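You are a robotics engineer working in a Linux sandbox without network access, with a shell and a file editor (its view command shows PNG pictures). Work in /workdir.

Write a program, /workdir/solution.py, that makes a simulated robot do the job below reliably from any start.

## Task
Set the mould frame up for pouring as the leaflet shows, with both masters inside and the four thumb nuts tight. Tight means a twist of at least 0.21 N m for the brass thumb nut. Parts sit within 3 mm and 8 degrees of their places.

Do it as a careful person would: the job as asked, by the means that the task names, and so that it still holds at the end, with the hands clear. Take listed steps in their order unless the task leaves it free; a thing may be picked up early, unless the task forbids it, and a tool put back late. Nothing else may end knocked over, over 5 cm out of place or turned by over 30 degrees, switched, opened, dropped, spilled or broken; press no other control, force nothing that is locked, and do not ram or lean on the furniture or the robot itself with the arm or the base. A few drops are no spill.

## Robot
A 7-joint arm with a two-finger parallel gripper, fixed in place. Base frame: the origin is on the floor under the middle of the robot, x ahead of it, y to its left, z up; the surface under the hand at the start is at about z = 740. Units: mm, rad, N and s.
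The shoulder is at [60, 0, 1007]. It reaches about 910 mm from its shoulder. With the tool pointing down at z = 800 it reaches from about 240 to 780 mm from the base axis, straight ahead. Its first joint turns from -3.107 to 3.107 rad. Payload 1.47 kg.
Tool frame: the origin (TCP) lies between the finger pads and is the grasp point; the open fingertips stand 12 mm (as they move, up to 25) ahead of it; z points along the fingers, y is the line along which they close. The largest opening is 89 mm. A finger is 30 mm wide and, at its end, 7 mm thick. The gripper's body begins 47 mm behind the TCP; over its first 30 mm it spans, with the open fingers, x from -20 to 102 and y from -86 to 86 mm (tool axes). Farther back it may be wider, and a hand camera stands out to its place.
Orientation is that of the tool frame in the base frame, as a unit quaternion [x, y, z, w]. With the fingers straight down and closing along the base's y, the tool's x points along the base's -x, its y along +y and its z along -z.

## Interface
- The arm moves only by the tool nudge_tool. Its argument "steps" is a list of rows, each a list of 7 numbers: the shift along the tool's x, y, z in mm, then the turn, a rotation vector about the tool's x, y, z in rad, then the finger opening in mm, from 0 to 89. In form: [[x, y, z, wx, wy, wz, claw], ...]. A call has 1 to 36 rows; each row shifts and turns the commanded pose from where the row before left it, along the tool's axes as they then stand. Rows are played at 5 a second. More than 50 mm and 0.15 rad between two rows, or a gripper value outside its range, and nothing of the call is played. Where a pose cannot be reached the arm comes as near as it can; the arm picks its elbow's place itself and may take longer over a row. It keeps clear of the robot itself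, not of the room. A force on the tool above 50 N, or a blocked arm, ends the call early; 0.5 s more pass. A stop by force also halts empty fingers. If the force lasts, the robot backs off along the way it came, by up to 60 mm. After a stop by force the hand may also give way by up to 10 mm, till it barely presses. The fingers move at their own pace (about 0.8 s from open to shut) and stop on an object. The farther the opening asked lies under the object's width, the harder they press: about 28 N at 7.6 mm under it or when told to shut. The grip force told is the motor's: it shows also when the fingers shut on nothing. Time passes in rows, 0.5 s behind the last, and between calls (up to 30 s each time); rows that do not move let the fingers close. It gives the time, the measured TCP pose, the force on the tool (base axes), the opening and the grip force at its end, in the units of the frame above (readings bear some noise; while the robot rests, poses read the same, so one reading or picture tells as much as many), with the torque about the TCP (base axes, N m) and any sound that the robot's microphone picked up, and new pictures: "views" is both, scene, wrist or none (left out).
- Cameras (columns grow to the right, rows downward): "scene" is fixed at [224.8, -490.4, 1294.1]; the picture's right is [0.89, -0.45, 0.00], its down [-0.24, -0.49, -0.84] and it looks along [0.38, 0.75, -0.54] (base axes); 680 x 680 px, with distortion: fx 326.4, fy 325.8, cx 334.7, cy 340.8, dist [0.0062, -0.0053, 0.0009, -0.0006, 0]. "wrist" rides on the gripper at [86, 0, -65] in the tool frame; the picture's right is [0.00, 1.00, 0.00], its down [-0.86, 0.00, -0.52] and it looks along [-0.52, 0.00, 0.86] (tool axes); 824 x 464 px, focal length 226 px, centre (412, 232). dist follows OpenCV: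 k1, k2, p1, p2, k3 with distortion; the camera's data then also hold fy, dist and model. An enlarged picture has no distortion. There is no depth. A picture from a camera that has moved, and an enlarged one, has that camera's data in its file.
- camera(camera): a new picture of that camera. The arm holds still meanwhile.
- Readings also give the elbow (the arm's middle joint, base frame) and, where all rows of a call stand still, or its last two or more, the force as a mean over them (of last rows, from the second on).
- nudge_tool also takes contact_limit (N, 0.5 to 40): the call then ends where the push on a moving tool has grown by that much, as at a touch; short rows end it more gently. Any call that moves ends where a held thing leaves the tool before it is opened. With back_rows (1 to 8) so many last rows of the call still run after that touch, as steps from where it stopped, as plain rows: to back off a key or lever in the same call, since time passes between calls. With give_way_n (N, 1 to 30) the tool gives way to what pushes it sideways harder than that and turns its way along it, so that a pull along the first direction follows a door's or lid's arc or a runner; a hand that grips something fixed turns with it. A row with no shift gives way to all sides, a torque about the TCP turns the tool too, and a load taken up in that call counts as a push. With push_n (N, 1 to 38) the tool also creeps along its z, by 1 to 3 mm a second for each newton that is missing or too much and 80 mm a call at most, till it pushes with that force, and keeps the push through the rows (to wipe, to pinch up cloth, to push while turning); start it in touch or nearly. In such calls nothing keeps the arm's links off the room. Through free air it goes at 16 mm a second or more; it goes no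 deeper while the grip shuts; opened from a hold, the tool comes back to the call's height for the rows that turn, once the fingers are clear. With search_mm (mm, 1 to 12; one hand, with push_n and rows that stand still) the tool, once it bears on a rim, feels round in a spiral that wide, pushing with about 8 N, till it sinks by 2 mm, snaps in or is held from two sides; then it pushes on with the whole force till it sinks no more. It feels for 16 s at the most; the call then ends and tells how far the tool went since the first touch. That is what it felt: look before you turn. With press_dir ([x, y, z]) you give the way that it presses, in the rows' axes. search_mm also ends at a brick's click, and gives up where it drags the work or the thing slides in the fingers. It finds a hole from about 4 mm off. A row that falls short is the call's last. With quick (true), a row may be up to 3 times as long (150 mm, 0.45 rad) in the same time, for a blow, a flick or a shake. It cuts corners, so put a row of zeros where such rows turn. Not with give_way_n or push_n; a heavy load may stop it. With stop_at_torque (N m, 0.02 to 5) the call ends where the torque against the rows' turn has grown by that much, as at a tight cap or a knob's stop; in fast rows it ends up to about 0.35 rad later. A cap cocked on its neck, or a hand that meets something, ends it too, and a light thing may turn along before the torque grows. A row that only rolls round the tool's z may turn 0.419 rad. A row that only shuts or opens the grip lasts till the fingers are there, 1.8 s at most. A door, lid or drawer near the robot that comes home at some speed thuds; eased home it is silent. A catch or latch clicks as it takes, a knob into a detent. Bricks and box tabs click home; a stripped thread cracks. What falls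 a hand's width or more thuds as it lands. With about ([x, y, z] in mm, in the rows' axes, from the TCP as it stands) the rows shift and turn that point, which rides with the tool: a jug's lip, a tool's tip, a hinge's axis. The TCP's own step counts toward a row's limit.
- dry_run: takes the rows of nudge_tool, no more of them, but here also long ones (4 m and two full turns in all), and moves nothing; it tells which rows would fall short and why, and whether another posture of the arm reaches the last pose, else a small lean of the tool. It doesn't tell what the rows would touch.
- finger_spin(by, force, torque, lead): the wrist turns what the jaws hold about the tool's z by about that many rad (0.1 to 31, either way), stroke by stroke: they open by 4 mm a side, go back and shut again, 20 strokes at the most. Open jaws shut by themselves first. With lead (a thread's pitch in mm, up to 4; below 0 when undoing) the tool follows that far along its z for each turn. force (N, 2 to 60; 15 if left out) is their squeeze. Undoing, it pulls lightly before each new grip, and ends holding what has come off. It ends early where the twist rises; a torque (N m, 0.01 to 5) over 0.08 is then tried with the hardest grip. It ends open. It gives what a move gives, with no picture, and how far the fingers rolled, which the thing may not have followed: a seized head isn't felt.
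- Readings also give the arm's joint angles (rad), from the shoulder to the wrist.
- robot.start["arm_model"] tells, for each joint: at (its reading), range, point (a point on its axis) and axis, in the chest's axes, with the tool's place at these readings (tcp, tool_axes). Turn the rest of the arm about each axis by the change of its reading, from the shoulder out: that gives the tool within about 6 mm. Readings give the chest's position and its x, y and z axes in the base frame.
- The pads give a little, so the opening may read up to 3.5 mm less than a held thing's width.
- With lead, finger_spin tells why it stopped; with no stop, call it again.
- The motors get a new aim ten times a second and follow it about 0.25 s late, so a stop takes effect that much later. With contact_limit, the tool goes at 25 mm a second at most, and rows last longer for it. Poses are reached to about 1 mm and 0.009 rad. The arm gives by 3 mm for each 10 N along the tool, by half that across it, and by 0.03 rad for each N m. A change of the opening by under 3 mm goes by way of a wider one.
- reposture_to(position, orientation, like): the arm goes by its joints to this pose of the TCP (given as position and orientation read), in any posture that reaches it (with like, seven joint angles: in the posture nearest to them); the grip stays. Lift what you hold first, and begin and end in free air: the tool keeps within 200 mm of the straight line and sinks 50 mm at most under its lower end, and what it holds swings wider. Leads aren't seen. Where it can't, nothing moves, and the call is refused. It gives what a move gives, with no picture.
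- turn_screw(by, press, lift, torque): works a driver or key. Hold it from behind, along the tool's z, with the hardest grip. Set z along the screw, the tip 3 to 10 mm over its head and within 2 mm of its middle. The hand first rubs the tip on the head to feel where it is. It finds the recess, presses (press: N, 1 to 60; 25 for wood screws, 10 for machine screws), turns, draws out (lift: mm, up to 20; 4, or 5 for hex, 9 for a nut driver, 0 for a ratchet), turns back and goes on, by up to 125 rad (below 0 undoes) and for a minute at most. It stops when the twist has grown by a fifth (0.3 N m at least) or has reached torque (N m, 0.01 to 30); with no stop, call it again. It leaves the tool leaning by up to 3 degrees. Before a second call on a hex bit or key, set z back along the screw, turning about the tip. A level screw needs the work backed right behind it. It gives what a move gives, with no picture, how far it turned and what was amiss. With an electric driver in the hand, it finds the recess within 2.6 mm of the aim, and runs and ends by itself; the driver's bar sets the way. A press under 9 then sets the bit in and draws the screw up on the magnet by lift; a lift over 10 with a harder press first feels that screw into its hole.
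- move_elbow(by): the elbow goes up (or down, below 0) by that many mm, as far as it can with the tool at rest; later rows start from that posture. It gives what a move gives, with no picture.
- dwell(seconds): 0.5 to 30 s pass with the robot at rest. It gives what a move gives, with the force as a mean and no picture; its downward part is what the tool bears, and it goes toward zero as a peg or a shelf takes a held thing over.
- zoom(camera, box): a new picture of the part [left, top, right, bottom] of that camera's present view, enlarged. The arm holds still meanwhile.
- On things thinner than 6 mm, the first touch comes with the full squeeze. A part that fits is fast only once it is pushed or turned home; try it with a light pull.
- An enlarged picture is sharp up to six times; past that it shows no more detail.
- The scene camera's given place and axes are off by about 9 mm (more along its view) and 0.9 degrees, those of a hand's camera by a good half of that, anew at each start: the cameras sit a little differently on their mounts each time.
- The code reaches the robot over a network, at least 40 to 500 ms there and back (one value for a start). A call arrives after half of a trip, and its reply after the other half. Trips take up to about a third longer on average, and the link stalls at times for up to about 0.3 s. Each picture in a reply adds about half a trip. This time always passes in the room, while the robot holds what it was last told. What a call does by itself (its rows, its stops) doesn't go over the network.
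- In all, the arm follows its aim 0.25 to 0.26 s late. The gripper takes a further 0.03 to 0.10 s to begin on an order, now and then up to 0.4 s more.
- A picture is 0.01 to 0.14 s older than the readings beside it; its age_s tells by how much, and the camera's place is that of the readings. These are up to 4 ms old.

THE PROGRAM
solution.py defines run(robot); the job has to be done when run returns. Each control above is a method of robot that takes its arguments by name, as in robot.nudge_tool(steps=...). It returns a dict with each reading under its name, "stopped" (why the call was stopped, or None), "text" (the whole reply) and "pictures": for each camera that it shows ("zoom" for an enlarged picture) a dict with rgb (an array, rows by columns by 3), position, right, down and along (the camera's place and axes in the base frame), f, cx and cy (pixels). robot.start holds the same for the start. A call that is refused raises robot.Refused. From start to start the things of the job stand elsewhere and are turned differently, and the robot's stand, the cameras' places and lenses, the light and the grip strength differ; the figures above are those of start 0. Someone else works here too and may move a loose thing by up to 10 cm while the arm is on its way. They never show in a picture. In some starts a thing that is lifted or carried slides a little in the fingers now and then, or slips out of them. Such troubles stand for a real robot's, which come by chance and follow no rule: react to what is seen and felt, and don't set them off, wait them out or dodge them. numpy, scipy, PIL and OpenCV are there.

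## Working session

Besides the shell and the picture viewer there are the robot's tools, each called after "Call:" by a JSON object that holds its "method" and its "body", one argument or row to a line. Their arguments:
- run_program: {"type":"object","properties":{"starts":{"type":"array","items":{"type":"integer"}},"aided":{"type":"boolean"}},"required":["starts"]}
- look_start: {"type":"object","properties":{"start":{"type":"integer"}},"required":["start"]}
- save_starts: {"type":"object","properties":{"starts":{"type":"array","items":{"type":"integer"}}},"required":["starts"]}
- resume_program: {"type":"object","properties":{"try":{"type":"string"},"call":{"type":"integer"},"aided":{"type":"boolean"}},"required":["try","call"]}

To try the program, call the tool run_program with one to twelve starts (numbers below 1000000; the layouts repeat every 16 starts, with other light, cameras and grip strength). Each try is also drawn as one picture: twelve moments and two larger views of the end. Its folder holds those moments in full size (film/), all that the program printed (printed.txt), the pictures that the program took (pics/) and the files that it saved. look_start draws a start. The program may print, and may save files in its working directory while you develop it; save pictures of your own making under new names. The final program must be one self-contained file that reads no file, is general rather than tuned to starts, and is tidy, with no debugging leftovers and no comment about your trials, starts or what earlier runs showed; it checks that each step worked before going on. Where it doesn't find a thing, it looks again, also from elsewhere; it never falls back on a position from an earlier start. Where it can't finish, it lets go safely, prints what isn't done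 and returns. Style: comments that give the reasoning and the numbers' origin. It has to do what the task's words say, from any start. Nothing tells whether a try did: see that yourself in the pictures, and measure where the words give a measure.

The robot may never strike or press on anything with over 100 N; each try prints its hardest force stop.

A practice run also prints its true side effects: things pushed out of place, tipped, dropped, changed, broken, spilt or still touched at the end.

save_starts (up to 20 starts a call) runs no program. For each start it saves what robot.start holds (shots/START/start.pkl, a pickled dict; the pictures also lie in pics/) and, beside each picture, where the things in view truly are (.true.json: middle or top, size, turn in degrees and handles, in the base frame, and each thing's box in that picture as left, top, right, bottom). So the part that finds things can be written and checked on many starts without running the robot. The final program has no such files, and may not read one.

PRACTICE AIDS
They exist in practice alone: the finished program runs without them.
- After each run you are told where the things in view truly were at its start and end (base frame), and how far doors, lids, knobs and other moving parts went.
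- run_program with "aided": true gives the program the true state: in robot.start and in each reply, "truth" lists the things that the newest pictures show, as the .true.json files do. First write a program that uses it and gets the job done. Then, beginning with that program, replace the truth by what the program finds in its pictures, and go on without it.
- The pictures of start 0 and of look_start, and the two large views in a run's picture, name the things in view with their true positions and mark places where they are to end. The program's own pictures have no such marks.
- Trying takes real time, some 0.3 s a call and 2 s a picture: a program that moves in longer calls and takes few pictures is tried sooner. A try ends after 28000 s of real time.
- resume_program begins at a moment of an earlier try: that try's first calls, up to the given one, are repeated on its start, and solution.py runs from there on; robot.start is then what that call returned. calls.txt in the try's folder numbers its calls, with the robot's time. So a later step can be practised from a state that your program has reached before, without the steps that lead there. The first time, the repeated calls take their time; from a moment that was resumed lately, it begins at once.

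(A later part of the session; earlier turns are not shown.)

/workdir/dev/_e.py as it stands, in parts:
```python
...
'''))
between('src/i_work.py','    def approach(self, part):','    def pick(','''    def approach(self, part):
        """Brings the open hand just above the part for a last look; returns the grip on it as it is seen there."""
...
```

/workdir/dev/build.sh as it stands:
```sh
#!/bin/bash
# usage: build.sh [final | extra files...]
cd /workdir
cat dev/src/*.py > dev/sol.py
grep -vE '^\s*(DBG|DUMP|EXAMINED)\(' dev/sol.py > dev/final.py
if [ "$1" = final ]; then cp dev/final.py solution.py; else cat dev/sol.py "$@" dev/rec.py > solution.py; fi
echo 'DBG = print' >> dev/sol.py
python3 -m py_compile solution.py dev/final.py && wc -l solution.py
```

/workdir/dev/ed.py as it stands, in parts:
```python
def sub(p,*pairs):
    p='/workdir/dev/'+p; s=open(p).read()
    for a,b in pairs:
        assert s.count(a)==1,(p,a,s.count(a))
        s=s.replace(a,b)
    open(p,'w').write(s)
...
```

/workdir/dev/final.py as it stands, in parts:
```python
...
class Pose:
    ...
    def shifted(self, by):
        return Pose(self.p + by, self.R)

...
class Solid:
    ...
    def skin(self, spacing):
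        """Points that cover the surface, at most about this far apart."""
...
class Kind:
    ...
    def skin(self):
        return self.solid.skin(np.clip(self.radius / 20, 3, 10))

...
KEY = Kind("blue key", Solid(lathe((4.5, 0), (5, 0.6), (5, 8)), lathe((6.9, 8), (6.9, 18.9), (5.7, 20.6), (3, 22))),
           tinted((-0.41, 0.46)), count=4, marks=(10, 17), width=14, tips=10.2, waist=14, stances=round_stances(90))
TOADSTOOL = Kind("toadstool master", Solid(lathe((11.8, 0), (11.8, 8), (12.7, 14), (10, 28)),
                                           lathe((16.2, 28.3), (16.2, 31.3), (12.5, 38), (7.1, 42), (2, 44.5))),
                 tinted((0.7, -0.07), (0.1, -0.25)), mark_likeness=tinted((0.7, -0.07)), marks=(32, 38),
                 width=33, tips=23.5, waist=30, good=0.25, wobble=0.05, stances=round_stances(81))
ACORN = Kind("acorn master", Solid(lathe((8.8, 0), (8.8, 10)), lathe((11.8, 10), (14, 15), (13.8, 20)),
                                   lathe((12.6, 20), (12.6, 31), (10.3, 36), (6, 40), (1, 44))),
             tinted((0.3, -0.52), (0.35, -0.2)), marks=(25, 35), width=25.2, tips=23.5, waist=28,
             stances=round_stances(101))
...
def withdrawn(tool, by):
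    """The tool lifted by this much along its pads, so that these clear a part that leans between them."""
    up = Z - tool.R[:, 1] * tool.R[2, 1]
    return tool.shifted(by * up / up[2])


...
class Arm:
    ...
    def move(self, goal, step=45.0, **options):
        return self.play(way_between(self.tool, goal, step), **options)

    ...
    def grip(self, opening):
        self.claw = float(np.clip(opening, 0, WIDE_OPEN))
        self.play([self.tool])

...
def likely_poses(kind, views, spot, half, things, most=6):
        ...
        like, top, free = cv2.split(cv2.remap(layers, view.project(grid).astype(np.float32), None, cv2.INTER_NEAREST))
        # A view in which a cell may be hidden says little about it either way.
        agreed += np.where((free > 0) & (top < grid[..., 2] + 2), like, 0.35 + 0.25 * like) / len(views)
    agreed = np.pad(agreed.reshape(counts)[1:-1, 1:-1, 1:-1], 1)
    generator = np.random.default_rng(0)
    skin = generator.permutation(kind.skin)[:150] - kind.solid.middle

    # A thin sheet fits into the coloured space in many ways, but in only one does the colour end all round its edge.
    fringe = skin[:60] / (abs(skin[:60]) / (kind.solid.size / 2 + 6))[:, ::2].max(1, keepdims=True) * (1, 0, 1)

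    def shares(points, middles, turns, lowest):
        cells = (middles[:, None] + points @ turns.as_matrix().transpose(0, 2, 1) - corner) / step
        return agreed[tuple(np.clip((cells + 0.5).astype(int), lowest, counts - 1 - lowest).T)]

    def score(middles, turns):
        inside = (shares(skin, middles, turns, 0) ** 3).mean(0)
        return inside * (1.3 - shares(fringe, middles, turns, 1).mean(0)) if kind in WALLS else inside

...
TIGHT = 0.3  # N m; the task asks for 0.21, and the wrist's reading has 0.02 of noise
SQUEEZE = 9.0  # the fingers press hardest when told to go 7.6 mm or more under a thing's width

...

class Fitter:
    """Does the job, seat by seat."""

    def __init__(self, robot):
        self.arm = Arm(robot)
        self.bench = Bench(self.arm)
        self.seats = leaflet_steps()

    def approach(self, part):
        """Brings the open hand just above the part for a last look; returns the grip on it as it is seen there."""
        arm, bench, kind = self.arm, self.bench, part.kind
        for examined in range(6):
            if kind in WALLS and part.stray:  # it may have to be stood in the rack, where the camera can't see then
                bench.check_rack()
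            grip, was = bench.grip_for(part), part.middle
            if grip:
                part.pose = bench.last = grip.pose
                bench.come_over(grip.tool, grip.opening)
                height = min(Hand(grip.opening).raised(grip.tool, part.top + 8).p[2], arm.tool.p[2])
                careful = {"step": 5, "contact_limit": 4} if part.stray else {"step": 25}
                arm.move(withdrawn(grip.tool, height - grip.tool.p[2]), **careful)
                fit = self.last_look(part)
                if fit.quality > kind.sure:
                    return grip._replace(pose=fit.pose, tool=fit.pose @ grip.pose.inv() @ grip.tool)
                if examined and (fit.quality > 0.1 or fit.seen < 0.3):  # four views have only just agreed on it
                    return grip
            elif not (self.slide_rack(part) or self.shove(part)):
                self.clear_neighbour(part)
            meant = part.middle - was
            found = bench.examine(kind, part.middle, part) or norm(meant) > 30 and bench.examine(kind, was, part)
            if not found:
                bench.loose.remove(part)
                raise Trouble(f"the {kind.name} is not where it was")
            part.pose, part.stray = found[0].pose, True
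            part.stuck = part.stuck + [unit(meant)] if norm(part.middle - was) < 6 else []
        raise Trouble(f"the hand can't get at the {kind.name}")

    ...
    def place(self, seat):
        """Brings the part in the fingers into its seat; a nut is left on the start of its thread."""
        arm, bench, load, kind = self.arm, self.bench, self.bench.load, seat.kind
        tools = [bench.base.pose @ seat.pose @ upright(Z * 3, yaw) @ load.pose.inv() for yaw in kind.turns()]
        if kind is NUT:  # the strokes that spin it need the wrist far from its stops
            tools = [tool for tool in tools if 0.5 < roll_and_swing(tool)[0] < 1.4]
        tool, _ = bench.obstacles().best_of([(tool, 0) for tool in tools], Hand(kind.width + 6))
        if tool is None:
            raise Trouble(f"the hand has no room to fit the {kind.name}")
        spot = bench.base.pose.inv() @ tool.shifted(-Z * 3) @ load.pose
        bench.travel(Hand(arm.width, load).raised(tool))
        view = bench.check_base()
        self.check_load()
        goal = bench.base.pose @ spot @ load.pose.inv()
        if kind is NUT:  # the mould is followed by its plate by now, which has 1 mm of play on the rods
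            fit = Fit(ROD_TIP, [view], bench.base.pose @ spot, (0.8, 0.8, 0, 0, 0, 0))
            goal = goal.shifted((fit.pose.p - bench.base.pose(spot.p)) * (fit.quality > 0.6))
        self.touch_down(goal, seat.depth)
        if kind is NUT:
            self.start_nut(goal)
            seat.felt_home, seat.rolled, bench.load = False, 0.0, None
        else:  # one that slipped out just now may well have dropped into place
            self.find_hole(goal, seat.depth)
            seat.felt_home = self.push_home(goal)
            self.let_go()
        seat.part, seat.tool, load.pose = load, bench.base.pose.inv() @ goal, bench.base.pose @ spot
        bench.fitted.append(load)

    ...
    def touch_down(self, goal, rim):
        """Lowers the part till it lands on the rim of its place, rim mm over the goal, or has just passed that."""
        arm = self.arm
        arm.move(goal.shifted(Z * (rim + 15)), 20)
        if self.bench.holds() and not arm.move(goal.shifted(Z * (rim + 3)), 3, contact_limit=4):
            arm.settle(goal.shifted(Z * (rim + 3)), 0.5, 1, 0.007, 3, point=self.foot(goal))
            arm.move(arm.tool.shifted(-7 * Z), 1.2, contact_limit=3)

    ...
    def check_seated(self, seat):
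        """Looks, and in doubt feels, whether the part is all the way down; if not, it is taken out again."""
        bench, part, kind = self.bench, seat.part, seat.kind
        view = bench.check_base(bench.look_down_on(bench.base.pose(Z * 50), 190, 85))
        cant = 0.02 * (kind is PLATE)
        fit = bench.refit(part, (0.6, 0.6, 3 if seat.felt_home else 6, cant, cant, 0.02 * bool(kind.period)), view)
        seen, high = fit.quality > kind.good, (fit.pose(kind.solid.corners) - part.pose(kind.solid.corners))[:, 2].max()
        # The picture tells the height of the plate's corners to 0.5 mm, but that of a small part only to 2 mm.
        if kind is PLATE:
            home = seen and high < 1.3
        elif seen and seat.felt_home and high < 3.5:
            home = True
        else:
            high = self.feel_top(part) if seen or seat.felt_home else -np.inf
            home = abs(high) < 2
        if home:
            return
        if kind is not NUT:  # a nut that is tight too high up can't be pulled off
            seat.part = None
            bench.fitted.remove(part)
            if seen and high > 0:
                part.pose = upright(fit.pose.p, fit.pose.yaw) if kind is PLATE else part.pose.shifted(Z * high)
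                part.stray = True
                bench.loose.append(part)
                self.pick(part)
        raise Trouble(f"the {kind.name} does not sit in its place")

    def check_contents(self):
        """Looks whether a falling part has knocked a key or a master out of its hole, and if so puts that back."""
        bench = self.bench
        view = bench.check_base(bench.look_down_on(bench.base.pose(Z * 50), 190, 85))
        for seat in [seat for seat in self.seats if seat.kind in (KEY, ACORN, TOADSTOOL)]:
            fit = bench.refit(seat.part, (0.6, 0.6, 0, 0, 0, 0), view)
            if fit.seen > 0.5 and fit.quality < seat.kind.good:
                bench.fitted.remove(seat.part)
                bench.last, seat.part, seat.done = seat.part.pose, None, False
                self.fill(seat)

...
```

```bash
cd /workdir/dev; python3 - <<'EOF'
from ed import *
sub('src/f_find.py',
 ('''    fringe = skin[:60] / (abs(skin[:60]) / (kind.solid.size / 2 + 6))[:, ::2].max(1, keepdims=True) * (1, 0, 1)
''','''    flat = skin[:60] * (1, 0, 1)
    fringe = flat / (abs(flat) / (kind.solid.size / 2 + 6)).max(1, keepdims=True, initial=0.01)
'''))
sub('src/i_work.py',
 ('''                careful = {"step": 5, "contact_limit": 4} if part.stray else {"step": 25}
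                arm.move(withdrawn(grip.tool, height - grip.tool.p[2]), **careful)
''','''                # The hand feels its way down, as someone may have moved another thing there.
                arm.move(withdrawn(grip.tool, height - grip.tool.p[2]), 5, contact_limit=4)
'''),
 ('''        arm.move(goal.shifted(Z * (rim + 15)), 20)
''',''),
 ('''        self.touch_down(goal, seat.depth)
''','''        arm.move(goal.shifted(Z * (seat.depth + 15)), 20)
        self.touch_down(goal, seat.depth)
'''),
 ('''class Fitter:
''','''def out_of_its_hole(fit):
    """Whether this is a key or a master in plain view that doesn't match its seat; a seated one scores 0.7 or more."""
    return fit.kind in CONTENTS and fit.seen > 0.5 and fit.quality < 0.5


class Fitter:
'''),
 ('''SQUEEZE = 9.0''','''CONTENTS = (KEY, ACORN, TOADSTOOL)  # the parts that stand loose in the floor's holes
SQUEEZE = 9.0'''),
 ('''        seen, high = fit.quality > kind.good, (fit.pose(kind.solid.corners) - part.pose(kind.solid.corners))[:, 2].max()
''','''        seen = fit.quality > kind.good
        high = (fit.pose(kind.solid.corners) - part.pose(kind.solid.corners))[:, 2].max()
'''),
 ('''        elif seen and seat.felt_home and high < 3.5:
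''','''        elif out_of_its_hole(fit):  # one that has tipped may still feel just as high
            home = seen = False
        elif seen and seat.felt_home and high < 3.5:
'''),
 ('''            seat.part = None
            bench.fitted.remove(part)
''','''            seat.part = None
            bench.fitted.remove(part)
'''),
 ("if seat.kind in (KEY, ACORN, TOADSTOOL)]:","if seat.kind in CONTENTS]:"),
 ("if fit.seen > 0.5 and fit.quality < seat.kind.good:","if out_of_its_hole(fit):"))
EOF
./build.sh; awk 'length>120{print FILENAME":"FNR": "$0}' final.py
```

```text
2495 solution.py
```

Call:
{"method": "run_program", "body": {
  "starts": [60,61,62,63,64,65,66,67,68,69,70,71]
}}

```text
start 60: the program ran to its end; ended at 1414 s after 626 calls; force stops 0; side effects: none; picture: runs/052_start60/film.png
truly, at the start (base frame, mm): mould frame base middle [396.0, 378.0, 788.0], turned -136.0 degrees; toadstool master middle [311.0, 269.0, 762.0], turned 160.0 degrees; acorn master middle [359.0, 230.0, 762.0], turned -46.0 degrees; blue register key middle [506.0, 46.0, 751.0], turned 152.0 degrees; blue register key middle [470.0, 106.0, 751.0], turned -36.0 degrees; blue register key middle [634.0, 133.0, 751.0], turned 30.0 degrees; blue register key middle [428.0, 133.0, 751.0], turned -57.0 degrees; slotted corner post middle [246.0, 346.0, 770.0], turned 47.0 degrees; slotted corner post middle [236.0, 280.0, 770.0], turned -124.0 degrees; slotted corner post middle [137.0, 425.0, 770.0], turned -101.0 degrees; slotted corner post middle [397.0, 188.0, 770.0], turned 9.0 degrees; short acrylic wall middle [483.0, 189.0, 778.0], turned -33.0 degrees; short acrylic wall middle [503.0, 220.0, 778.0], turned -33.0 degrees; long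 acrylic wall middle [523.0, 251.0, 778.0], turned -33.0 degrees; long acrylic wall middle [544.0, 282.0, 778.0], turned -33.0 degrees; teal top plate middle [242.0, 532.0, 758.0], turned -69.0 degrees
truly, at the end (base frame, mm): mould frame base middle [396.0, 378.0, 788.0], turned -136.0 degrees; toadstool master middle [412.0, 393.0, 779.0], turned 163.0 degrees; acorn master middle [378.0, 363.0, 779.0], turned 148.0 degrees; blue register key middle [347.0, 372.0, 768.0], turned 126.0 degrees; blue register key middle [445.0, 385.0, 768.0], turned 110.0 degrees; blue register key middle [388.0, 329.0, 768.0], turned 103.0 degrees; blue register key middle [404.0, 428.0, 768.0], turned 127.0 degrees; slotted corner post middle [315.0, 369.0, 787.0], turned 44.0 degrees; slotted corner post middle [408.0, 460.0, 787.0], turned -46.0 degrees; slotted corner post middle [384.0, 298.0, 787.0], turned -136.0 degrees; slotted corner post middle [478.0, 388.0, 787.0], turned -46.0 degrees; short acrylic wall middle [443.0, 423.0, 787.0], turned 134.0 degrees; short acrylic wall middle [349.0, 333.0, 787.0], turned 134.0 degrees; long acrylic wall middle [361.0, 415.0, 787.0], turned 44.0 degrees; long acrylic wall middle [431.0, 343.0, 787.0], turned 44.0 degrees; teal top plate middle [396.0, 378.0, 821.0], turned 44.0 degrees
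The mould frame is set up for pouring.
 0 troubles

start 61: the program ran to its end; ended at 1449 s after 644 calls; force stops 0; side effects: none; picture: runs/052_start61/film.png
truly, at the start (base frame, mm): mould frame base middle [438.0, -82.0, 788.0], turned -90.0 degrees; toadstool master middle [343.0, 155.0, 762.0], turned 66.0 degrees; acorn master middle [334.0, 72.0, 762.0], turned -161.0 degrees; blue register key middle [326.0, -72.0, 751.0], turned 168.0 degrees; blue register key middle [298.0, -6.0, 751.0], turned 18.0 degrees; blue register key middle [333.0, -111.0, 751.0], turned -73.0 degrees; blue register key middle [660.0, -381.0, 751.0], turned -48.0 degrees; slotted corner post middle [385.0, 265.0, 770.0], turned -86.0 degrees; slotted corner post middle [335.0, 24.0, 770.0], turned -179.0 degrees; slotted corner post middle [339.0, 209.0, 770.0], turned 108.0 degrees; slotted corner post middle [336.0, -161.0, 770.0], turned 169.0 degrees; short acrylic wall middle [400.0, -318.0, 778.0], turned -75.0 degrees; short acrylic wall middle [436.0, -308.0, 778.0], turned -75.0 degrees; long acrylic wall middle [471.0, -299.0, 778.0], turned -75.0 degrees; long acrylic wall middle [507.0, -290.0, 778.0], turned -75.0 degrees; teal top plate middle [458.0, 149.0, 758.0], turned -90.0 degrees
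truly, at the end (base frame, mm): mould frame base middle [438.0, -81.0, 788.0], turned -90.0 degrees; toadstool master middle [438.0, -60.0, 779.0], turned -94.0 degrees; acorn master middle [439.0, -106.0, 779.0], turned 110.0 degrees; blue register key middle [467.0, -41.0, 768.0], turned 137.0 degrees; blue register key middle [408.0, -41.0, 768.0], turned -32.0 degrees; blue register key middle [409.0, -121.0, 768.0], turned -133.0 degrees; blue register key middle [469.0, -121.0, 768.0], turned 173.0 degrees; slotted corner post middle [489.0, -146.0, 787.0], turned -180.0 degrees; slotted corner post middle [387.0, -16.0, 787.0], turned -177.0 degrees; slotted corner post middle [389.0, -147.0, 787.0], turned 90.0 degrees; slotted corner post middle [487.0, -16.0, 787.0], turned -179.0 degrees; short acrylic wall middle [438.0, -16.0, 787.0], turned 0.0 degrees; short acrylic wall middle [438.0, -146.0, 787.0], turned 0.0 degrees; long acrylic wall middle [388.0, -82.0, 787.0], turned -90.0 degrees; long acrylic wall middle [489.0, -82.0, 787.0], turned -89.0 degrees; teal top plate middle [438.0, -80.0, 821.0], turned -89.0 degrees
The mould frame is set up for pouring.
 0 troubles

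start 62: the program ran to its end; ended at 1564 s after 655 calls; force stops 0; side effects: none; picture: runs/052_start62/film.png
truly, at the start (base frame, mm): mould frame base middle [479.0, 371.0, 788.0], turned -50.0 degrees; toadstool master middle [393.0, 282.0, 762.0], turned -177.0 degrees; acorn master middle [556.0, 97.0, 762.0], turned -68.0 degrees; blue register key middle [325.0, 380.0, 751.0], turned -141.0 degrees; blue register key middle [767.0, 123.0, 751.0], turned -33.0 degrees; blue register key middle [340.0, 300.0, 751.0], turned -169.0 degrees; slotted corner post middle [265.0, 354.0, 770.0], turned -92.0 degrees; slotted corner post middle [198.0, 478.0, 770.0], turned -95.0 degrees; slotted corner post middle [125.0, 502.0, 770.0], turned -66.0 degrees; slotted corner post middle [455.0, 235.0, 770.0], turned -113.0 degrees; short acrylic wall middle [559.0, 211.0, 778.0], turned -51.0 degrees; short acrylic wall middle [588.0, 235.0, 778.0], turned -51.0 degrees; long acrylic wall middle [617.0, 258.0, 778.0], turned -51.0 degrees; long acrylic wall middle [646.0, 281.0, 778.0], turned -51.0 degrees; teal top plate middle [324.0, 515.0, 758.0], turned -40.0 degrees; orange pouring cone middle [425.0, 740.0, 765.0], turned 163.0 degrees
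truly, at the end (base frame, mm): mould frame base middle [478.0, 371.0, 788.0], turned -51.0 degrees; toadstool master middle [464.0, 387.0, 779.0], turned 113.0 degrees; acorn master middle [494.0, 353.0, 779.0], turned -38.0 degrees; blue register key middle [476.0, 420.0, 768.0], turned 109.0 degrees; blue register key middle [481.0, 320.0, 768.0], turned -104.0 degrees; blue register key middle [430.0, 383.0, 768.0], turned -140.0 degrees; blue register key middle [527.0, 359.0, 768.0], turned -9.0 degrees; slotted corner post middle [398.0, 389.0, 787.0], turned -139.0 degrees; slotted corner post middle [481.0, 289.0, 787.0], turned -142.0 degrees; slotted corner post middle [558.0, 352.0, 787.0], turned 132.0 degrees; slotted corner post middle [475.0, 453.0, 787.0], turned -53.0 degrees; short acrylic wall middle [436.0, 422.0, 787.0], turned 40.0 degrees; short acrylic wall middle [520.0, 321.0, 787.0], turned 39.0 degrees; long acrylic wall middle [439.0, 340.0, 787.0], turned 130.0 degrees; long acrylic wall middle [516.0, 403.0, 787.0], turned 129.0 degrees; teal top plate middle [477.0, 371.0, 821.0], turned -51.0 degrees
The mould frame is set up for pouring.
 0 troubles

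start 63: the program ran to its end; ended at 1633 s after 749 calls; force stops 0; side effects: none; picture: runs/052_start63/film.png
truly, at the start (base frame, mm): mould frame base middle [479.0, 27.0, 788.0], turned -83.0 degrees; toadstool master middle [349.0, 59.0, 762.0], turned 82.0 degrees; acorn master middle [334.0, 263.0, 762.0], turned 47.0 degrees; blue register key middle [635.0, -223.0, 751.0], turned -60.0 degrees; blue register key middle [510.0, -363.0, 751.0], turned -48.0 degrees; blue register key middle [680.0, -223.0, 751.0], turned -135.0 degrees; blue register key middle [404.0, -311.0, 751.0], turned 14.0 degrees; slotted corner post middle [399.0, 347.0, 770.0], turned -108.0 degrees; slotted corner post middle [332.0, 180.0, 770.0], turned -68.0 degrees; slotted corner post middle [521.0, 341.0, 770.0], turned 169.0 degrees; slotted corner post middle [377.0, 154.0, 770.0], turned 65.0 degrees; short acrylic wall middle [440.0, -191.0, 778.0], turned -110.0 degrees; short acrylic wall middle [474.0, -204.0, 778.0], turned -110.0 degrees; long acrylic wall middle [509.0, -217.0, 778.0], turned -110.0 degrees; long acrylic wall middle [544.0, -230.0, 778.0], turned -110.0 degrees; teal top plate middle [517.0, 224.0, 758.0], turned -94.0 degrees
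truly, at the end (base frame, mm): mould frame base middle [477.0, 28.0, 788.0], turned -82.0 degrees; toadstool master middle [475.0, 50.0, 779.0], turned 179.0 degrees; acorn master middle [481.0, 4.0, 779.0], turned 15.0 degrees; blue register key middle [452.0, -16.0, 768.0], turned 48.0 degrees; blue register key middle [501.0, 71.0, 768.0], turned -73.0 degrees; blue register key middle [512.0, -8.0, 768.0], turned 99.0 degrees; blue register key middle [442.0, 64.0, 768.0], turned 53.0 degrees; slotted corner post middle [436.0, -43.0, 787.0], turned -170.0 degrees; slotted corner post middle [418.0, 86.0, 787.0], turned -85.0 degrees; slotted corner post middle [536.0, -30.0, 787.0], turned 98.0 degrees; slotted corner post middle [518.0, 99.0, 787.0], turned 10.0 degrees; short acrylic wall middle [468.0, 93.0, 787.0], turned 8.0 degrees; short acrylic wall middle [486.0, -36.0, 787.0], turned 8.0 degrees; long acrylic wall middle [426.0, 21.0, 787.0], turned -82.0 degrees; long acrylic wall middle [527.0, 34.0, 787.0], turned -82.0 degrees; teal top plate middle [477.0, 28.0, 821.0], turned -82.0 degrees
The mould frame is set up for pouring.
 1 troubles

start 64: the program ran to its end; ended at 1554 s after 628 calls; force stops 0; side effects: none; picture: runs/052_start64/film.png
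truly, at the start (base frame, mm): mould frame base middle [435.0, 274.0, 788.0], turned -53.0 degrees; toadstool master middle [262.0, 209.0, 762.0], turned -45.0 degrees; acorn master middle [318.0, 188.0, 762.0], turned 17.0 degrees; blue register key middle [219.0, 302.0, 751.0], turned -161.0 degrees; blue register key middle [789.0, 86.0, 751.0], turned 173.0 degrees; blue register key middle [384.0, 116.0, 751.0], turned -151.0 degrees; blue register key middle [675.0, 112.0, 751.0], turned -26.0 degrees; slotted corner post middle [299.0, 251.0, 770.0], turned 47.0 degrees; slotted corner post middle [180.0, 354.0, 770.0], turned 156.0 degrees; slotted corner post middle [234.0, 508.0, 770.0], turned 26.0 degrees; slotted corner post middle [364.0, 160.0, 770.0], turned 47.0 degrees; short acrylic wall middle [516.0, 116.0, 778.0], turned -49.0 degrees; short acrylic wall middle [543.0, 140.0, 778.0], turned -49.0 degrees; long acrylic wall middle [571.0, 165.0, 778.0], turned -49.0 degrees; long acrylic wall middle [599.0, 189.0, 778.0], turned -49.0 degrees; teal top plate middle [300.0, 409.0, 758.0], turned -45.0 degrees
truly, at the end (base frame, mm): mould frame base middle [434.0, 275.0, 788.0], turned -53.0 degrees; toadstool master middle [421.0, 292.0, 779.0], turned -138.0 degrees; acorn master middle [449.0, 256.0, 779.0], turned 84.0 degrees; blue register key middle [386.0, 289.0, 768.0], turned 117.0 degrees; blue register key middle [482.0, 262.0, 768.0], turned 140.0 degrees; blue register key middle [434.0, 325.0, 768.0], turned -154.0 degrees; blue register key middle [434.0, 226.0, 768.0], turned 81.0 degrees; slotted corner post middle [435.0, 358.0, 787.0], turned 129.0 degrees; slotted corner post middle [434.0, 193.0, 787.0], turned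 127.0 degrees; slotted corner post middle [514.0, 254.0, 787.0], turned -144.0 degrees; slotted corner post middle [356.0, 297.0, 787.0], turned 39.0 degrees; short acrylic wall middle [396.0, 327.0, 787.0], turned 37.0 degrees; short acrylic wall middle [473.0, 224.0, 787.0], turned 37.0 degrees; long acrylic wall middle [395.0, 245.0, 787.0], turned -53.0 degrees; long acrylic wall middle [475.0, 306.0, 787.0], turned -53.0 degrees; teal top plate middle [434.0, 275.0, 821.0], turned -53.0 degrees
The mould frame is set up for pouring.
 0 troubles

start 65: the program ran to its end; ended at 1754 s after 689 calls; force stops 0; side effects: none; picture: runs/052_start65/film.png
truly, at the start (base frame, mm): mould frame base middle [380.0, 338.0, 788.0], turned -51.0 degrees; toadstool master middle [320.0, 206.0, 762.0], turned -157.0 degrees; acorn master middle [404.0, 99.0, 762.0], turned -170.0 degrees; blue register key middle [539.0, 0.0, 751.0], turned 60.0 degrees; blue register key middle [377.0, 158.0, 751.0], turned -4.0 degrees; slotted corner post middle [138.0, 525.0, 770.0], turned 142.0 degrees; slotted corner post middle [124.0, 350.0, 770.0], turned -167.0 degrees; slotted corner post middle [90.0, 398.0, 770.0], turned 46.0 degrees; slotted corner post middle [229.0, 294.0, 770.0], turned -65.0 degrees; short acrylic wall middle [466.0, 162.0, 778.0], turned -51.0 degrees; short acrylic wall middle [495.0, 185.0, 778.0], turned -51.0 degrees; long acrylic wall middle [523.0, 209.0, 778.0], turned -51.0 degrees; long acrylic wall middle [552.0, 232.0, 778.0], turned -51.0 degrees; teal top plate middle [201.0, 430.0, 758.0], turned -43.0 degrees; orange pouring cone middle [57.0, 486.0, 765.0], turned -173.0 degrees; brass thumb nut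 middle [616.0, 143.0, 747.0], turned 166.0 degrees
truly, at the end (base frame, mm): mould frame base middle [378.0, 338.0, 788.0], turned -50.0 degrees; toadstool master middle [364.0, 355.0, 779.0], turned -47.0 degrees; acorn master middle [393.0, 320.0, 779.0], turned -151.0 degrees; blue register key middle [380.0, 288.0, 768.0], turned 87.0 degrees; blue register key middle [375.0, 387.0, 768.0], turned -11.0 degrees; blue register key middle [329.0, 350.0, 768.0], turned -54.0 degrees; blue register key middle [426.0, 326.0, 768.0], turned 113.0 degrees; slotted corner post middle [458.0, 320.0, 787.0], turned 128.0 degrees; slotted corner post middle [375.0, 420.0, 787.0], turned -140.0 degrees; slotted corner post middle [380.0, 256.0, 787.0], turned 40.0 degrees; slotted corner post middle [297.0, 356.0, 787.0], turned -141.0 degrees; short acrylic wall middle [337.0, 388.0, 787.0], turned 40.0 degrees; short acrylic wall middle [419.0, 288.0, 787.0], turned 40.0 degrees; long acrylic wall middle [338.0, 306.0, 787.0], turned 130.0 degrees; long acrylic wall middle [416.0, 370.0, 787.0], turned 130.0 degrees; teal top plate middle [378.0, 338.0, 821.0], turned -51.0 degrees
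The mould frame is set up for pouring.
 2 troubles

start 66: the program ran to its end; ended at 1422 s after 615 calls; force stops 0; side effects: none; picture: runs/052_start66/film.png
truly, at the start (base frame, mm): mould frame base middle [448.0, -69.0, 788.0], turned -92.0 degrees; toadstool master middle [299.0, -168.0, 762.0], turned 58.0 degrees; acorn master middle [324.0, -9.0, 762.0], turned 31.0 degrees; blue register key middle [346.0, -95.0, 751.0], turned 174.0 degrees; blue register key middle [423.0, -200.0, 751.0], turned -178.0 degrees; blue register key middle [308.0, -109.0, 751.0], turned 99.0 degrees; blue register key middle [547.0, -435.0, 751.0], turned -128.0 degrees; slotted corner post middle [525.0, 238.0, 770.0], turned -177.0 degrees; slotted corner post middle [300.0, -69.0, 770.0], turned -120.0 degrees; slotted corner post middle [291.0, -242.0, 770.0], turned -126.0 degrees; slotted corner post middle [300.0, 267.0, 770.0], turned 91.0 degrees; short acrylic wall middle [402.0, -284.0, 778.0], turned -85.0 degrees; short acrylic wall middle [438.0, -280.0, 778.0], turned -85.0 degrees; long acrylic wall middle [475.0, -277.0, 778.0], turned -85.0 degrees; long acrylic wall middle [512.0, -273.0, 778.0], turned -85.0 degrees; teal top plate middle [399.0, 134.0, 758.0], turned -95.0 degrees
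truly, at the end (base frame, mm): mould frame base middle [448.0, -68.0, 788.0], turned -91.0 degrees; toadstool master middle [448.0, -47.0, 779.0], turned 37.0 degrees; acorn master middle [447.0, -92.0, 779.0], turned -10.0 degrees; blue register key middle [478.0, -29.0, 768.0], turned 73.0 degrees; blue register key middle [416.0, -107.0, 768.0], turned -79.0 degrees; blue register key middle [419.0, -28.0, 768.0], turned 178.0 degrees; blue register key middle [477.0, -108.0, 768.0], turned 14.0 degrees; slotted corner post middle [497.0, -135.0, 787.0], turned 83.0 degrees; slotted corner post middle [399.0, -2.0, 787.0], turned 178.0 degrees; slotted corner post middle [499.0, -4.0, 787.0], turned 3.0 degrees; slotted corner post middle [397.0, -132.0, 787.0], turned 89.0 degrees; short acrylic wall middle [450.0, -3.0, 787.0], turned -1.0 degrees; short acrylic wall middle [447.0, -133.0, 787.0], turned -1.0 degrees; long acrylic wall middle [398.0, -67.0, 787.0], turned -91.0 degrees; long acrylic wall middle [499.0, -70.0, 787.0], turned -91.0 degrees; teal top plate middle [448.0, -68.0, 821.0], turned -91.0 degrees
The mould frame is set up for pouring.
 0 troubles

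start 67: the program ran to its end; ended at 1485 s after 671 calls; force stops 0; side effects: none; picture: runs/052_start67/film.png
truly, at the start (base frame, mm): mould frame base middle [302.0, 345.0, 788.0], turned -50.0 degrees; toadstool master middle [102.0, 416.0, 762.0], turned -153.0 degrees; acorn master middle [156.0, 307.0, 762.0], turned 102.0 degrees; blue register key middle [344.0, 124.0, 751.0], turned 124.0 degrees; blue register key middle [395.0, 138.0, 751.0], turned -138.0 degrees; blue register key middle [531.0, 91.0, 751.0], turned -154.0 degrees; blue register key middle [592.0, 235.0, 751.0], turned -22.0 degrees; slotted corner post middle [161.0, 381.0, 770.0], turned -19.0 degrees; slotted corner post middle [87.0, 620.0, 770.0], turned 138.0 degrees; slotted corner post middle [36.0, 484.0, 770.0], turned -26.0 degrees; slotted corner post middle [246.0, 245.0, 770.0], turned -143.0 degrees; short acrylic wall middle [427.0, 196.0, 778.0], turned -45.0 degrees; short acrylic wall middle [453.0, 222.0, 778.0], turned -45.0 degrees; long acrylic wall middle [479.0, 249.0, 778.0], turned -45.0 degrees; long acrylic wall middle [505.0, 275.0, 778.0], turned -45.0 degrees; teal top plate middle [168.0, 528.0, 758.0], turned -35.0 degrees
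truly, at the end (base frame, mm): mould frame base middle [300.0, 344.0, 788.0], turned -50.0 degrees; toadstool master middle [286.0, 362.0, 779.0], turned -153.0 degrees; acorn master middle [316.0, 327.0, 779.0], turned 71.0 degrees; blue register key middle [252.0, 356.0, 768.0], turned 136.0 degrees; blue register key middle [298.0, 394.0, 768.0], turned 79.0 degrees; blue register key middle [304.0, 295.0, 768.0], turned -115.0 degrees; blue register key middle [350.0, 333.0, 768.0], turned 89.0 degrees; slotted corner post middle [297.0, 427.0, 787.0], turned -140.0 degrees; slotted corner post middle [381.0, 327.0, 787.0], turned 41.0 degrees; slotted corner post middle [304.0, 262.0, 787.0], turned -49.0 degrees; slotted corner post middle [220.0, 362.0, 787.0], turned -141.0 degrees; short acrylic wall middle [258.0, 394.0, 787.0], turned 40.0 degrees; short acrylic wall middle [343.0, 295.0, 787.0], turned 40.0 degrees; long acrylic wall middle [261.0, 313.0, 787.0], turned 130.0 degrees; long acrylic wall middle [339.0, 378.0, 787.0], turned 130.0 degrees; teal top plate middle [300.0, 345.0, 821.0], turned -50.0 degrees
The mould frame is set up for pouring.
 0 troubles

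start 68: the program ran to its end; ended at 1563 s after 636 calls; force stops 0; side effects: none; picture: runs/052_start68/film.png
truly, at the start (base frame, mm): mould frame base middle [458.0, -43.0, 788.0], turned -88.0 degrees; toadstool master middle [287.0, -54.0, 762.0], turned 148.0 degrees; acorn master middle [325.0, 4.0, 762.0], turned 116.0 degrees; blue register key middle [335.0, -92.0, 751.0], turned 57.0 degrees; blue register key middle [310.0, -177.0, 751.0], turned 55.0 degrees; blue register key middle [526.0, -329.0, 751.0], turned 37.0 degrees; blue register key middle [389.0, -368.0, 751.0], turned -74.0 degrees; slotted corner post middle [294.0, 172.0, 770.0], turned -118.0 degrees; slotted corner post middle [321.0, 101.0, 770.0], turned 74.0 degrees; slotted corner post middle [467.0, 288.0, 770.0], turned 168.0 degrees; slotted corner post middle [327.0, 54.0, 770.0], turned 72.0 degrees; short acrylic wall middle [368.0, -240.0, 778.0], turned -97.0 degrees; short acrylic wall middle [405.0, -245.0, 778.0], turned -97.0 degrees; long acrylic wall middle [441.0, -249.0, 778.0], turned -97.0 degrees; long acrylic wall middle [478.0, -254.0, 778.0], turned -97.0 degrees; teal top plate middle [464.0, 168.0, 758.0], turned -85.0 degrees
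truly, at the end (base frame, mm): mould frame base middle [457.0, -42.0, 788.0], turned -88.0 degrees; toadstool master middle [457.0, -20.0, 779.0], turned 81.0 degrees; acorn master middle [459.0, -66.0, 779.0], turned 38.0 degrees; blue register key middle [425.0, -3.0, 768.0], turned 81.0 degrees; blue register key middle [486.0, -1.0, 768.0], turned 7.0 degrees; blue register key middle [488.0, -81.0, 768.0], turned 130.0 degrees; blue register key middle [429.0, -84.0, 768.0], turned 46.0 degrees; slotted corner post middle [410.0, -110.0, 787.0], turned 178.0 degrees; slotted corner post middle [505.0, 25.0, 787.0], turned -177.0 degrees; slotted corner post middle [510.0, -106.0, 787.0], turned 4.0 degrees; slotted corner post middle [404.0, 21.0, 787.0], turned 1.0 degrees; short acrylic wall middle [455.0, 23.0, 787.0], turned 2.0 degrees; short acrylic wall middle [460.0, -108.0, 787.0], turned 2.0 degrees; long acrylic wall middle [407.0, -45.0, 787.0], turned -87.0 degrees; long acrylic wall middle [508.0, -41.0, 787.0], turned -88.0 degrees; teal top plate middle [458.0, -43.0, 821.0], turned -88.0 degrees
The mould frame is set up for pouring.
 0 troubles

start 69: the program ran to its end; ended at 1817 s after 888 calls; force stops 0; side effects: none; picture: runs/052_start69/film.png
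truly, at the start (base frame, mm): mould frame base middle [426.0, 426.0, 788.0], turned -46.0 degrees; toadstool master middle [90.0, 543.0, 762.0], turned -155.0 degrees; acorn master middle [359.0, 276.0, 762.0], turned 129.0 degrees; blue register key middle [438.0, 251.0, 751.0], turned 125.0 degrees; blue register key middle [340.0, 376.0, 751.0], turned 137.0 degrees; blue register key middle [693.0, 182.0, 751.0], turned 107.0 degrees; slotted corner post middle [324.0, 784.0, 770.0], turned 26.0 degrees; slotted corner post middle [190.0, 472.0, 770.0], turned 5.0 degrees; slotted corner post middle [139.0, 633.0, 770.0], turned -178.0 degrees; slotted corner post middle [277.0, 353.0, 770.0], turned -120.0 degrees; short acrylic wall middle [498.0, 267.0, 778.0], turned -45.0 degrees; short acrylic wall middle [524.0, 293.0, 778.0], turned -45.0 degrees; long acrylic wall middle [550.0, 319.0, 778.0], turned -45.0 degrees; long acrylic wall middle [576.0, 345.0, 778.0], turned -45.0 degrees; teal top plate middle [271.0, 599.0, 758.0], turned -47.0 degrees; orange pouring cone middle [175.0, 532.0, 765.0], turned 50.0 degrees
truly, at the end (base frame, mm): mould frame base middle [426.0, 425.0, 788.0], turned -46.0 degrees; toadstool master middle [410.0, 440.0, 779.0], turned 89.0 degrees; acorn master middle [442.0, 409.0, 779.0], turned 103.0 degrees; blue register key middle [432.0, 375.0, 768.0], turned -6.0 degrees; blue register key middle [376.0, 433.0, 768.0], turned 89.0 degrees; blue register key middle [420.0, 474.0, 768.0], turned 41.0 degrees; blue register key middle [475.0, 417.0, 768.0], turned -131.0 degrees; slotted corner post middle [506.0, 413.0, 787.0], turned 44.0 degrees; slotted corner post middle [417.0, 506.0, 787.0], turned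 42.0 degrees; slotted corner post middle [434.0, 344.0, 787.0], turned -136.0 degrees; slotted corner post middle [344.0, 438.0, 787.0], turned 132.0 degrees; short acrylic wall middle [381.0, 472.0, 787.0], turned 44.0 degrees; short acrylic wall middle [470.0, 378.0, 787.0], turned 44.0 degrees; long acrylic wall middle [389.0, 391.0, 787.0], turned 134.0 degrees; long acrylic wall middle [461.0, 459.0, 787.0], turned 134.0 degrees; teal top plate middle [426.0, 425.0, 821.0], turned -46.0 degrees
The mould frame is set up for pouring.
 2 troubles

start 70: the program ran to its end; ended at 1539 s after 628 calls; force stops 0; side effects: none; picture: runs/052_start70/film.png
truly, at the start (base frame, mm): mould frame base middle [461.0, -35.0, 788.0], turned -87.0 degrees; toadstool master middle [306.0, -57.0, 762.0], turned -122.0 degrees; acorn master middle [312.0, 3.0, 762.0], turned 173.0 degrees; blue register key middle [369.0, -157.0, 751.0], turned -160.0 degrees; blue register key middle [366.0, -370.0, 751.0], turned 110.0 degrees; blue register key middle [328.0, -145.0, 751.0], turned -127.0 degrees; blue register key middle [509.0, -371.0, 751.0], turned 59.0 degrees; slotted corner post middle [376.0, 292.0, 770.0], turned 89.0 degrees; slotted corner post middle [316.0, 202.0, 770.0], turned -113.0 degrees; slotted corner post middle [316.0, 315.0, 770.0], turned -150.0 degrees; slotted corner post middle [286.0, 258.0, 770.0], turned -54.0 degrees; short acrylic wall middle [399.0, -254.0, 778.0], turned -77.0 degrees; short acrylic wall middle [435.0, -245.0, 778.0], turned -77.0 degrees; long acrylic wall middle [471.0, -237.0, 778.0], turned -77.0 degrees; long acrylic wall middle [507.0, -228.0, 778.0], turned -77.0 degrees; teal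 top plate middle [419.0, 164.0, 758.0], turned -85.0 degrees
truly, at the end (base frame, mm): mould frame base middle [461.0, -34.0, 788.0], turned -87.0 degrees; toadstool master middle [460.0, -13.0, 779.0], turned 171.0 degrees; acorn master middle [463.0, -58.0, 779.0], turned 106.0 degrees; blue register key middle [488.0, 8.0, 768.0], turned 173.0 degrees; blue register key middle [433.0, -76.0, 768.0], turned -167.0 degrees; blue register key middle [429.0, 4.0, 768.0], turned -144.0 degrees; blue register key middle [493.0, -72.0, 768.0], turned 170.0 degrees; slotted corner post middle [515.0, -97.0, 787.0], turned -91.0 degrees; slotted corner post middle [407.0, 27.0, 787.0], turned -87.0 degrees; slotted corner post middle [415.0, -103.0, 787.0], turned -177.0 degrees; slotted corner post middle [507.0, 33.0, 787.0], turned 8.0 degrees; short acrylic wall middle [458.0, 30.0, 787.0], turned 3.0 degrees; short acrylic wall middle [465.0, -99.0, 787.0], turned 4.0 degrees; long acrylic wall middle [412.0, -38.0, 787.0], turned -87.0 degrees; long acrylic wall middle [512.0, -32.0, 787.0], turned -87.0 degrees; teal top plate middle [461.0, -34.0, 821.0], turned -86.0 degrees
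The mould frame is set up for pouring.
 0 troubles

start 71: the program ran to its end; ended at 1478 s after 642 calls; force stops 0; side effects: none; picture: runs/052_start71/film.png
truly, at the start (base frame, mm): mould frame base middle [329.0, 408.0, 788.0], turned -47.0 degrees; toadstool master middle [502.0, 199.0, 762.0], turned -106.0 degrees; acorn master middle [53.0, 594.0, 762.0], turned -144.0 degrees; blue register key middle [522.0, 143.0, 751.0], turned -82.0 degrees; blue register key middle [639.0, 348.0, 751.0], turned 162.0 degrees; blue register key middle [417.0, 152.0, 751.0], turned -102.0 degrees; blue register key middle [302.0, 266.0, 751.0], turned -22.0 degrees; slotted corner post middle [166.0, 380.0, 770.0], turned 38.0 degrees; slotted corner post middle [208.0, 792.0, 770.0], turned 13.0 degrees; slotted corner post middle [338.0, 213.0, 770.0], turned 10.0 degrees; slotted corner post middle [20.0, 523.0, 770.0], turned 52.0 degrees; short acrylic wall middle [427.0, 267.0, 778.0], turned -45.0 degrees; short acrylic wall middle [453.0, 293.0, 778.0], turned -45.0 degrees; long acrylic wall middle [479.0, 319.0, 778.0], turned -45.0 degrees; long acrylic wall middle [505.0, 345.0, 778.0], turned -45.0 degrees; teal top plate middle [186.0, 553.0, 758.0], turned -49.0 degrees
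truly, at the end (base frame, mm): mould frame base middle [328.0, 408.0, 788.0], turned -47.0 degrees; toadstool master middle [313.0, 425.0, 779.0], turned 27.0 degrees; acorn master middle [344.0, 391.0, 779.0], turned 128.0 degrees; blue register key middle [333.0, 359.0, 768.0], turned 41.0 degrees; blue register key middle [376.0, 399.0, 768.0], turned -35.0 degrees; blue register key middle [323.0, 457.0, 768.0], turned -179.0 degrees; blue register key middle [279.0, 417.0, 768.0], turned -99.0 degrees; slotted corner post middle [320.0, 490.0, 787.0], turned -48.0 degrees; slotted corner post middle [408.0, 395.0, 787.0], turned -45.0 degrees; slotted corner post middle [246.0, 421.0, 787.0], turned 42.0 degrees; slotted corner post middle [335.0, 326.0, 787.0], turned 44.0 degrees; short acrylic wall middle [283.0, 456.0, 787.0], turned 43.0 degrees; short acrylic wall middle [371.0, 360.0, 787.0], turned 43.0 degrees; long acrylic wall middle [291.0, 374.0, 787.0], turned 133.0 degrees; long acrylic wall middle [364.0, 442.0, 787.0], turned 133.0 degrees; teal top plate middle [327.0, 408.0, 821.0], turned -46.0 degrees
The mould frame is set up for pouring.
 0 troubles
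```

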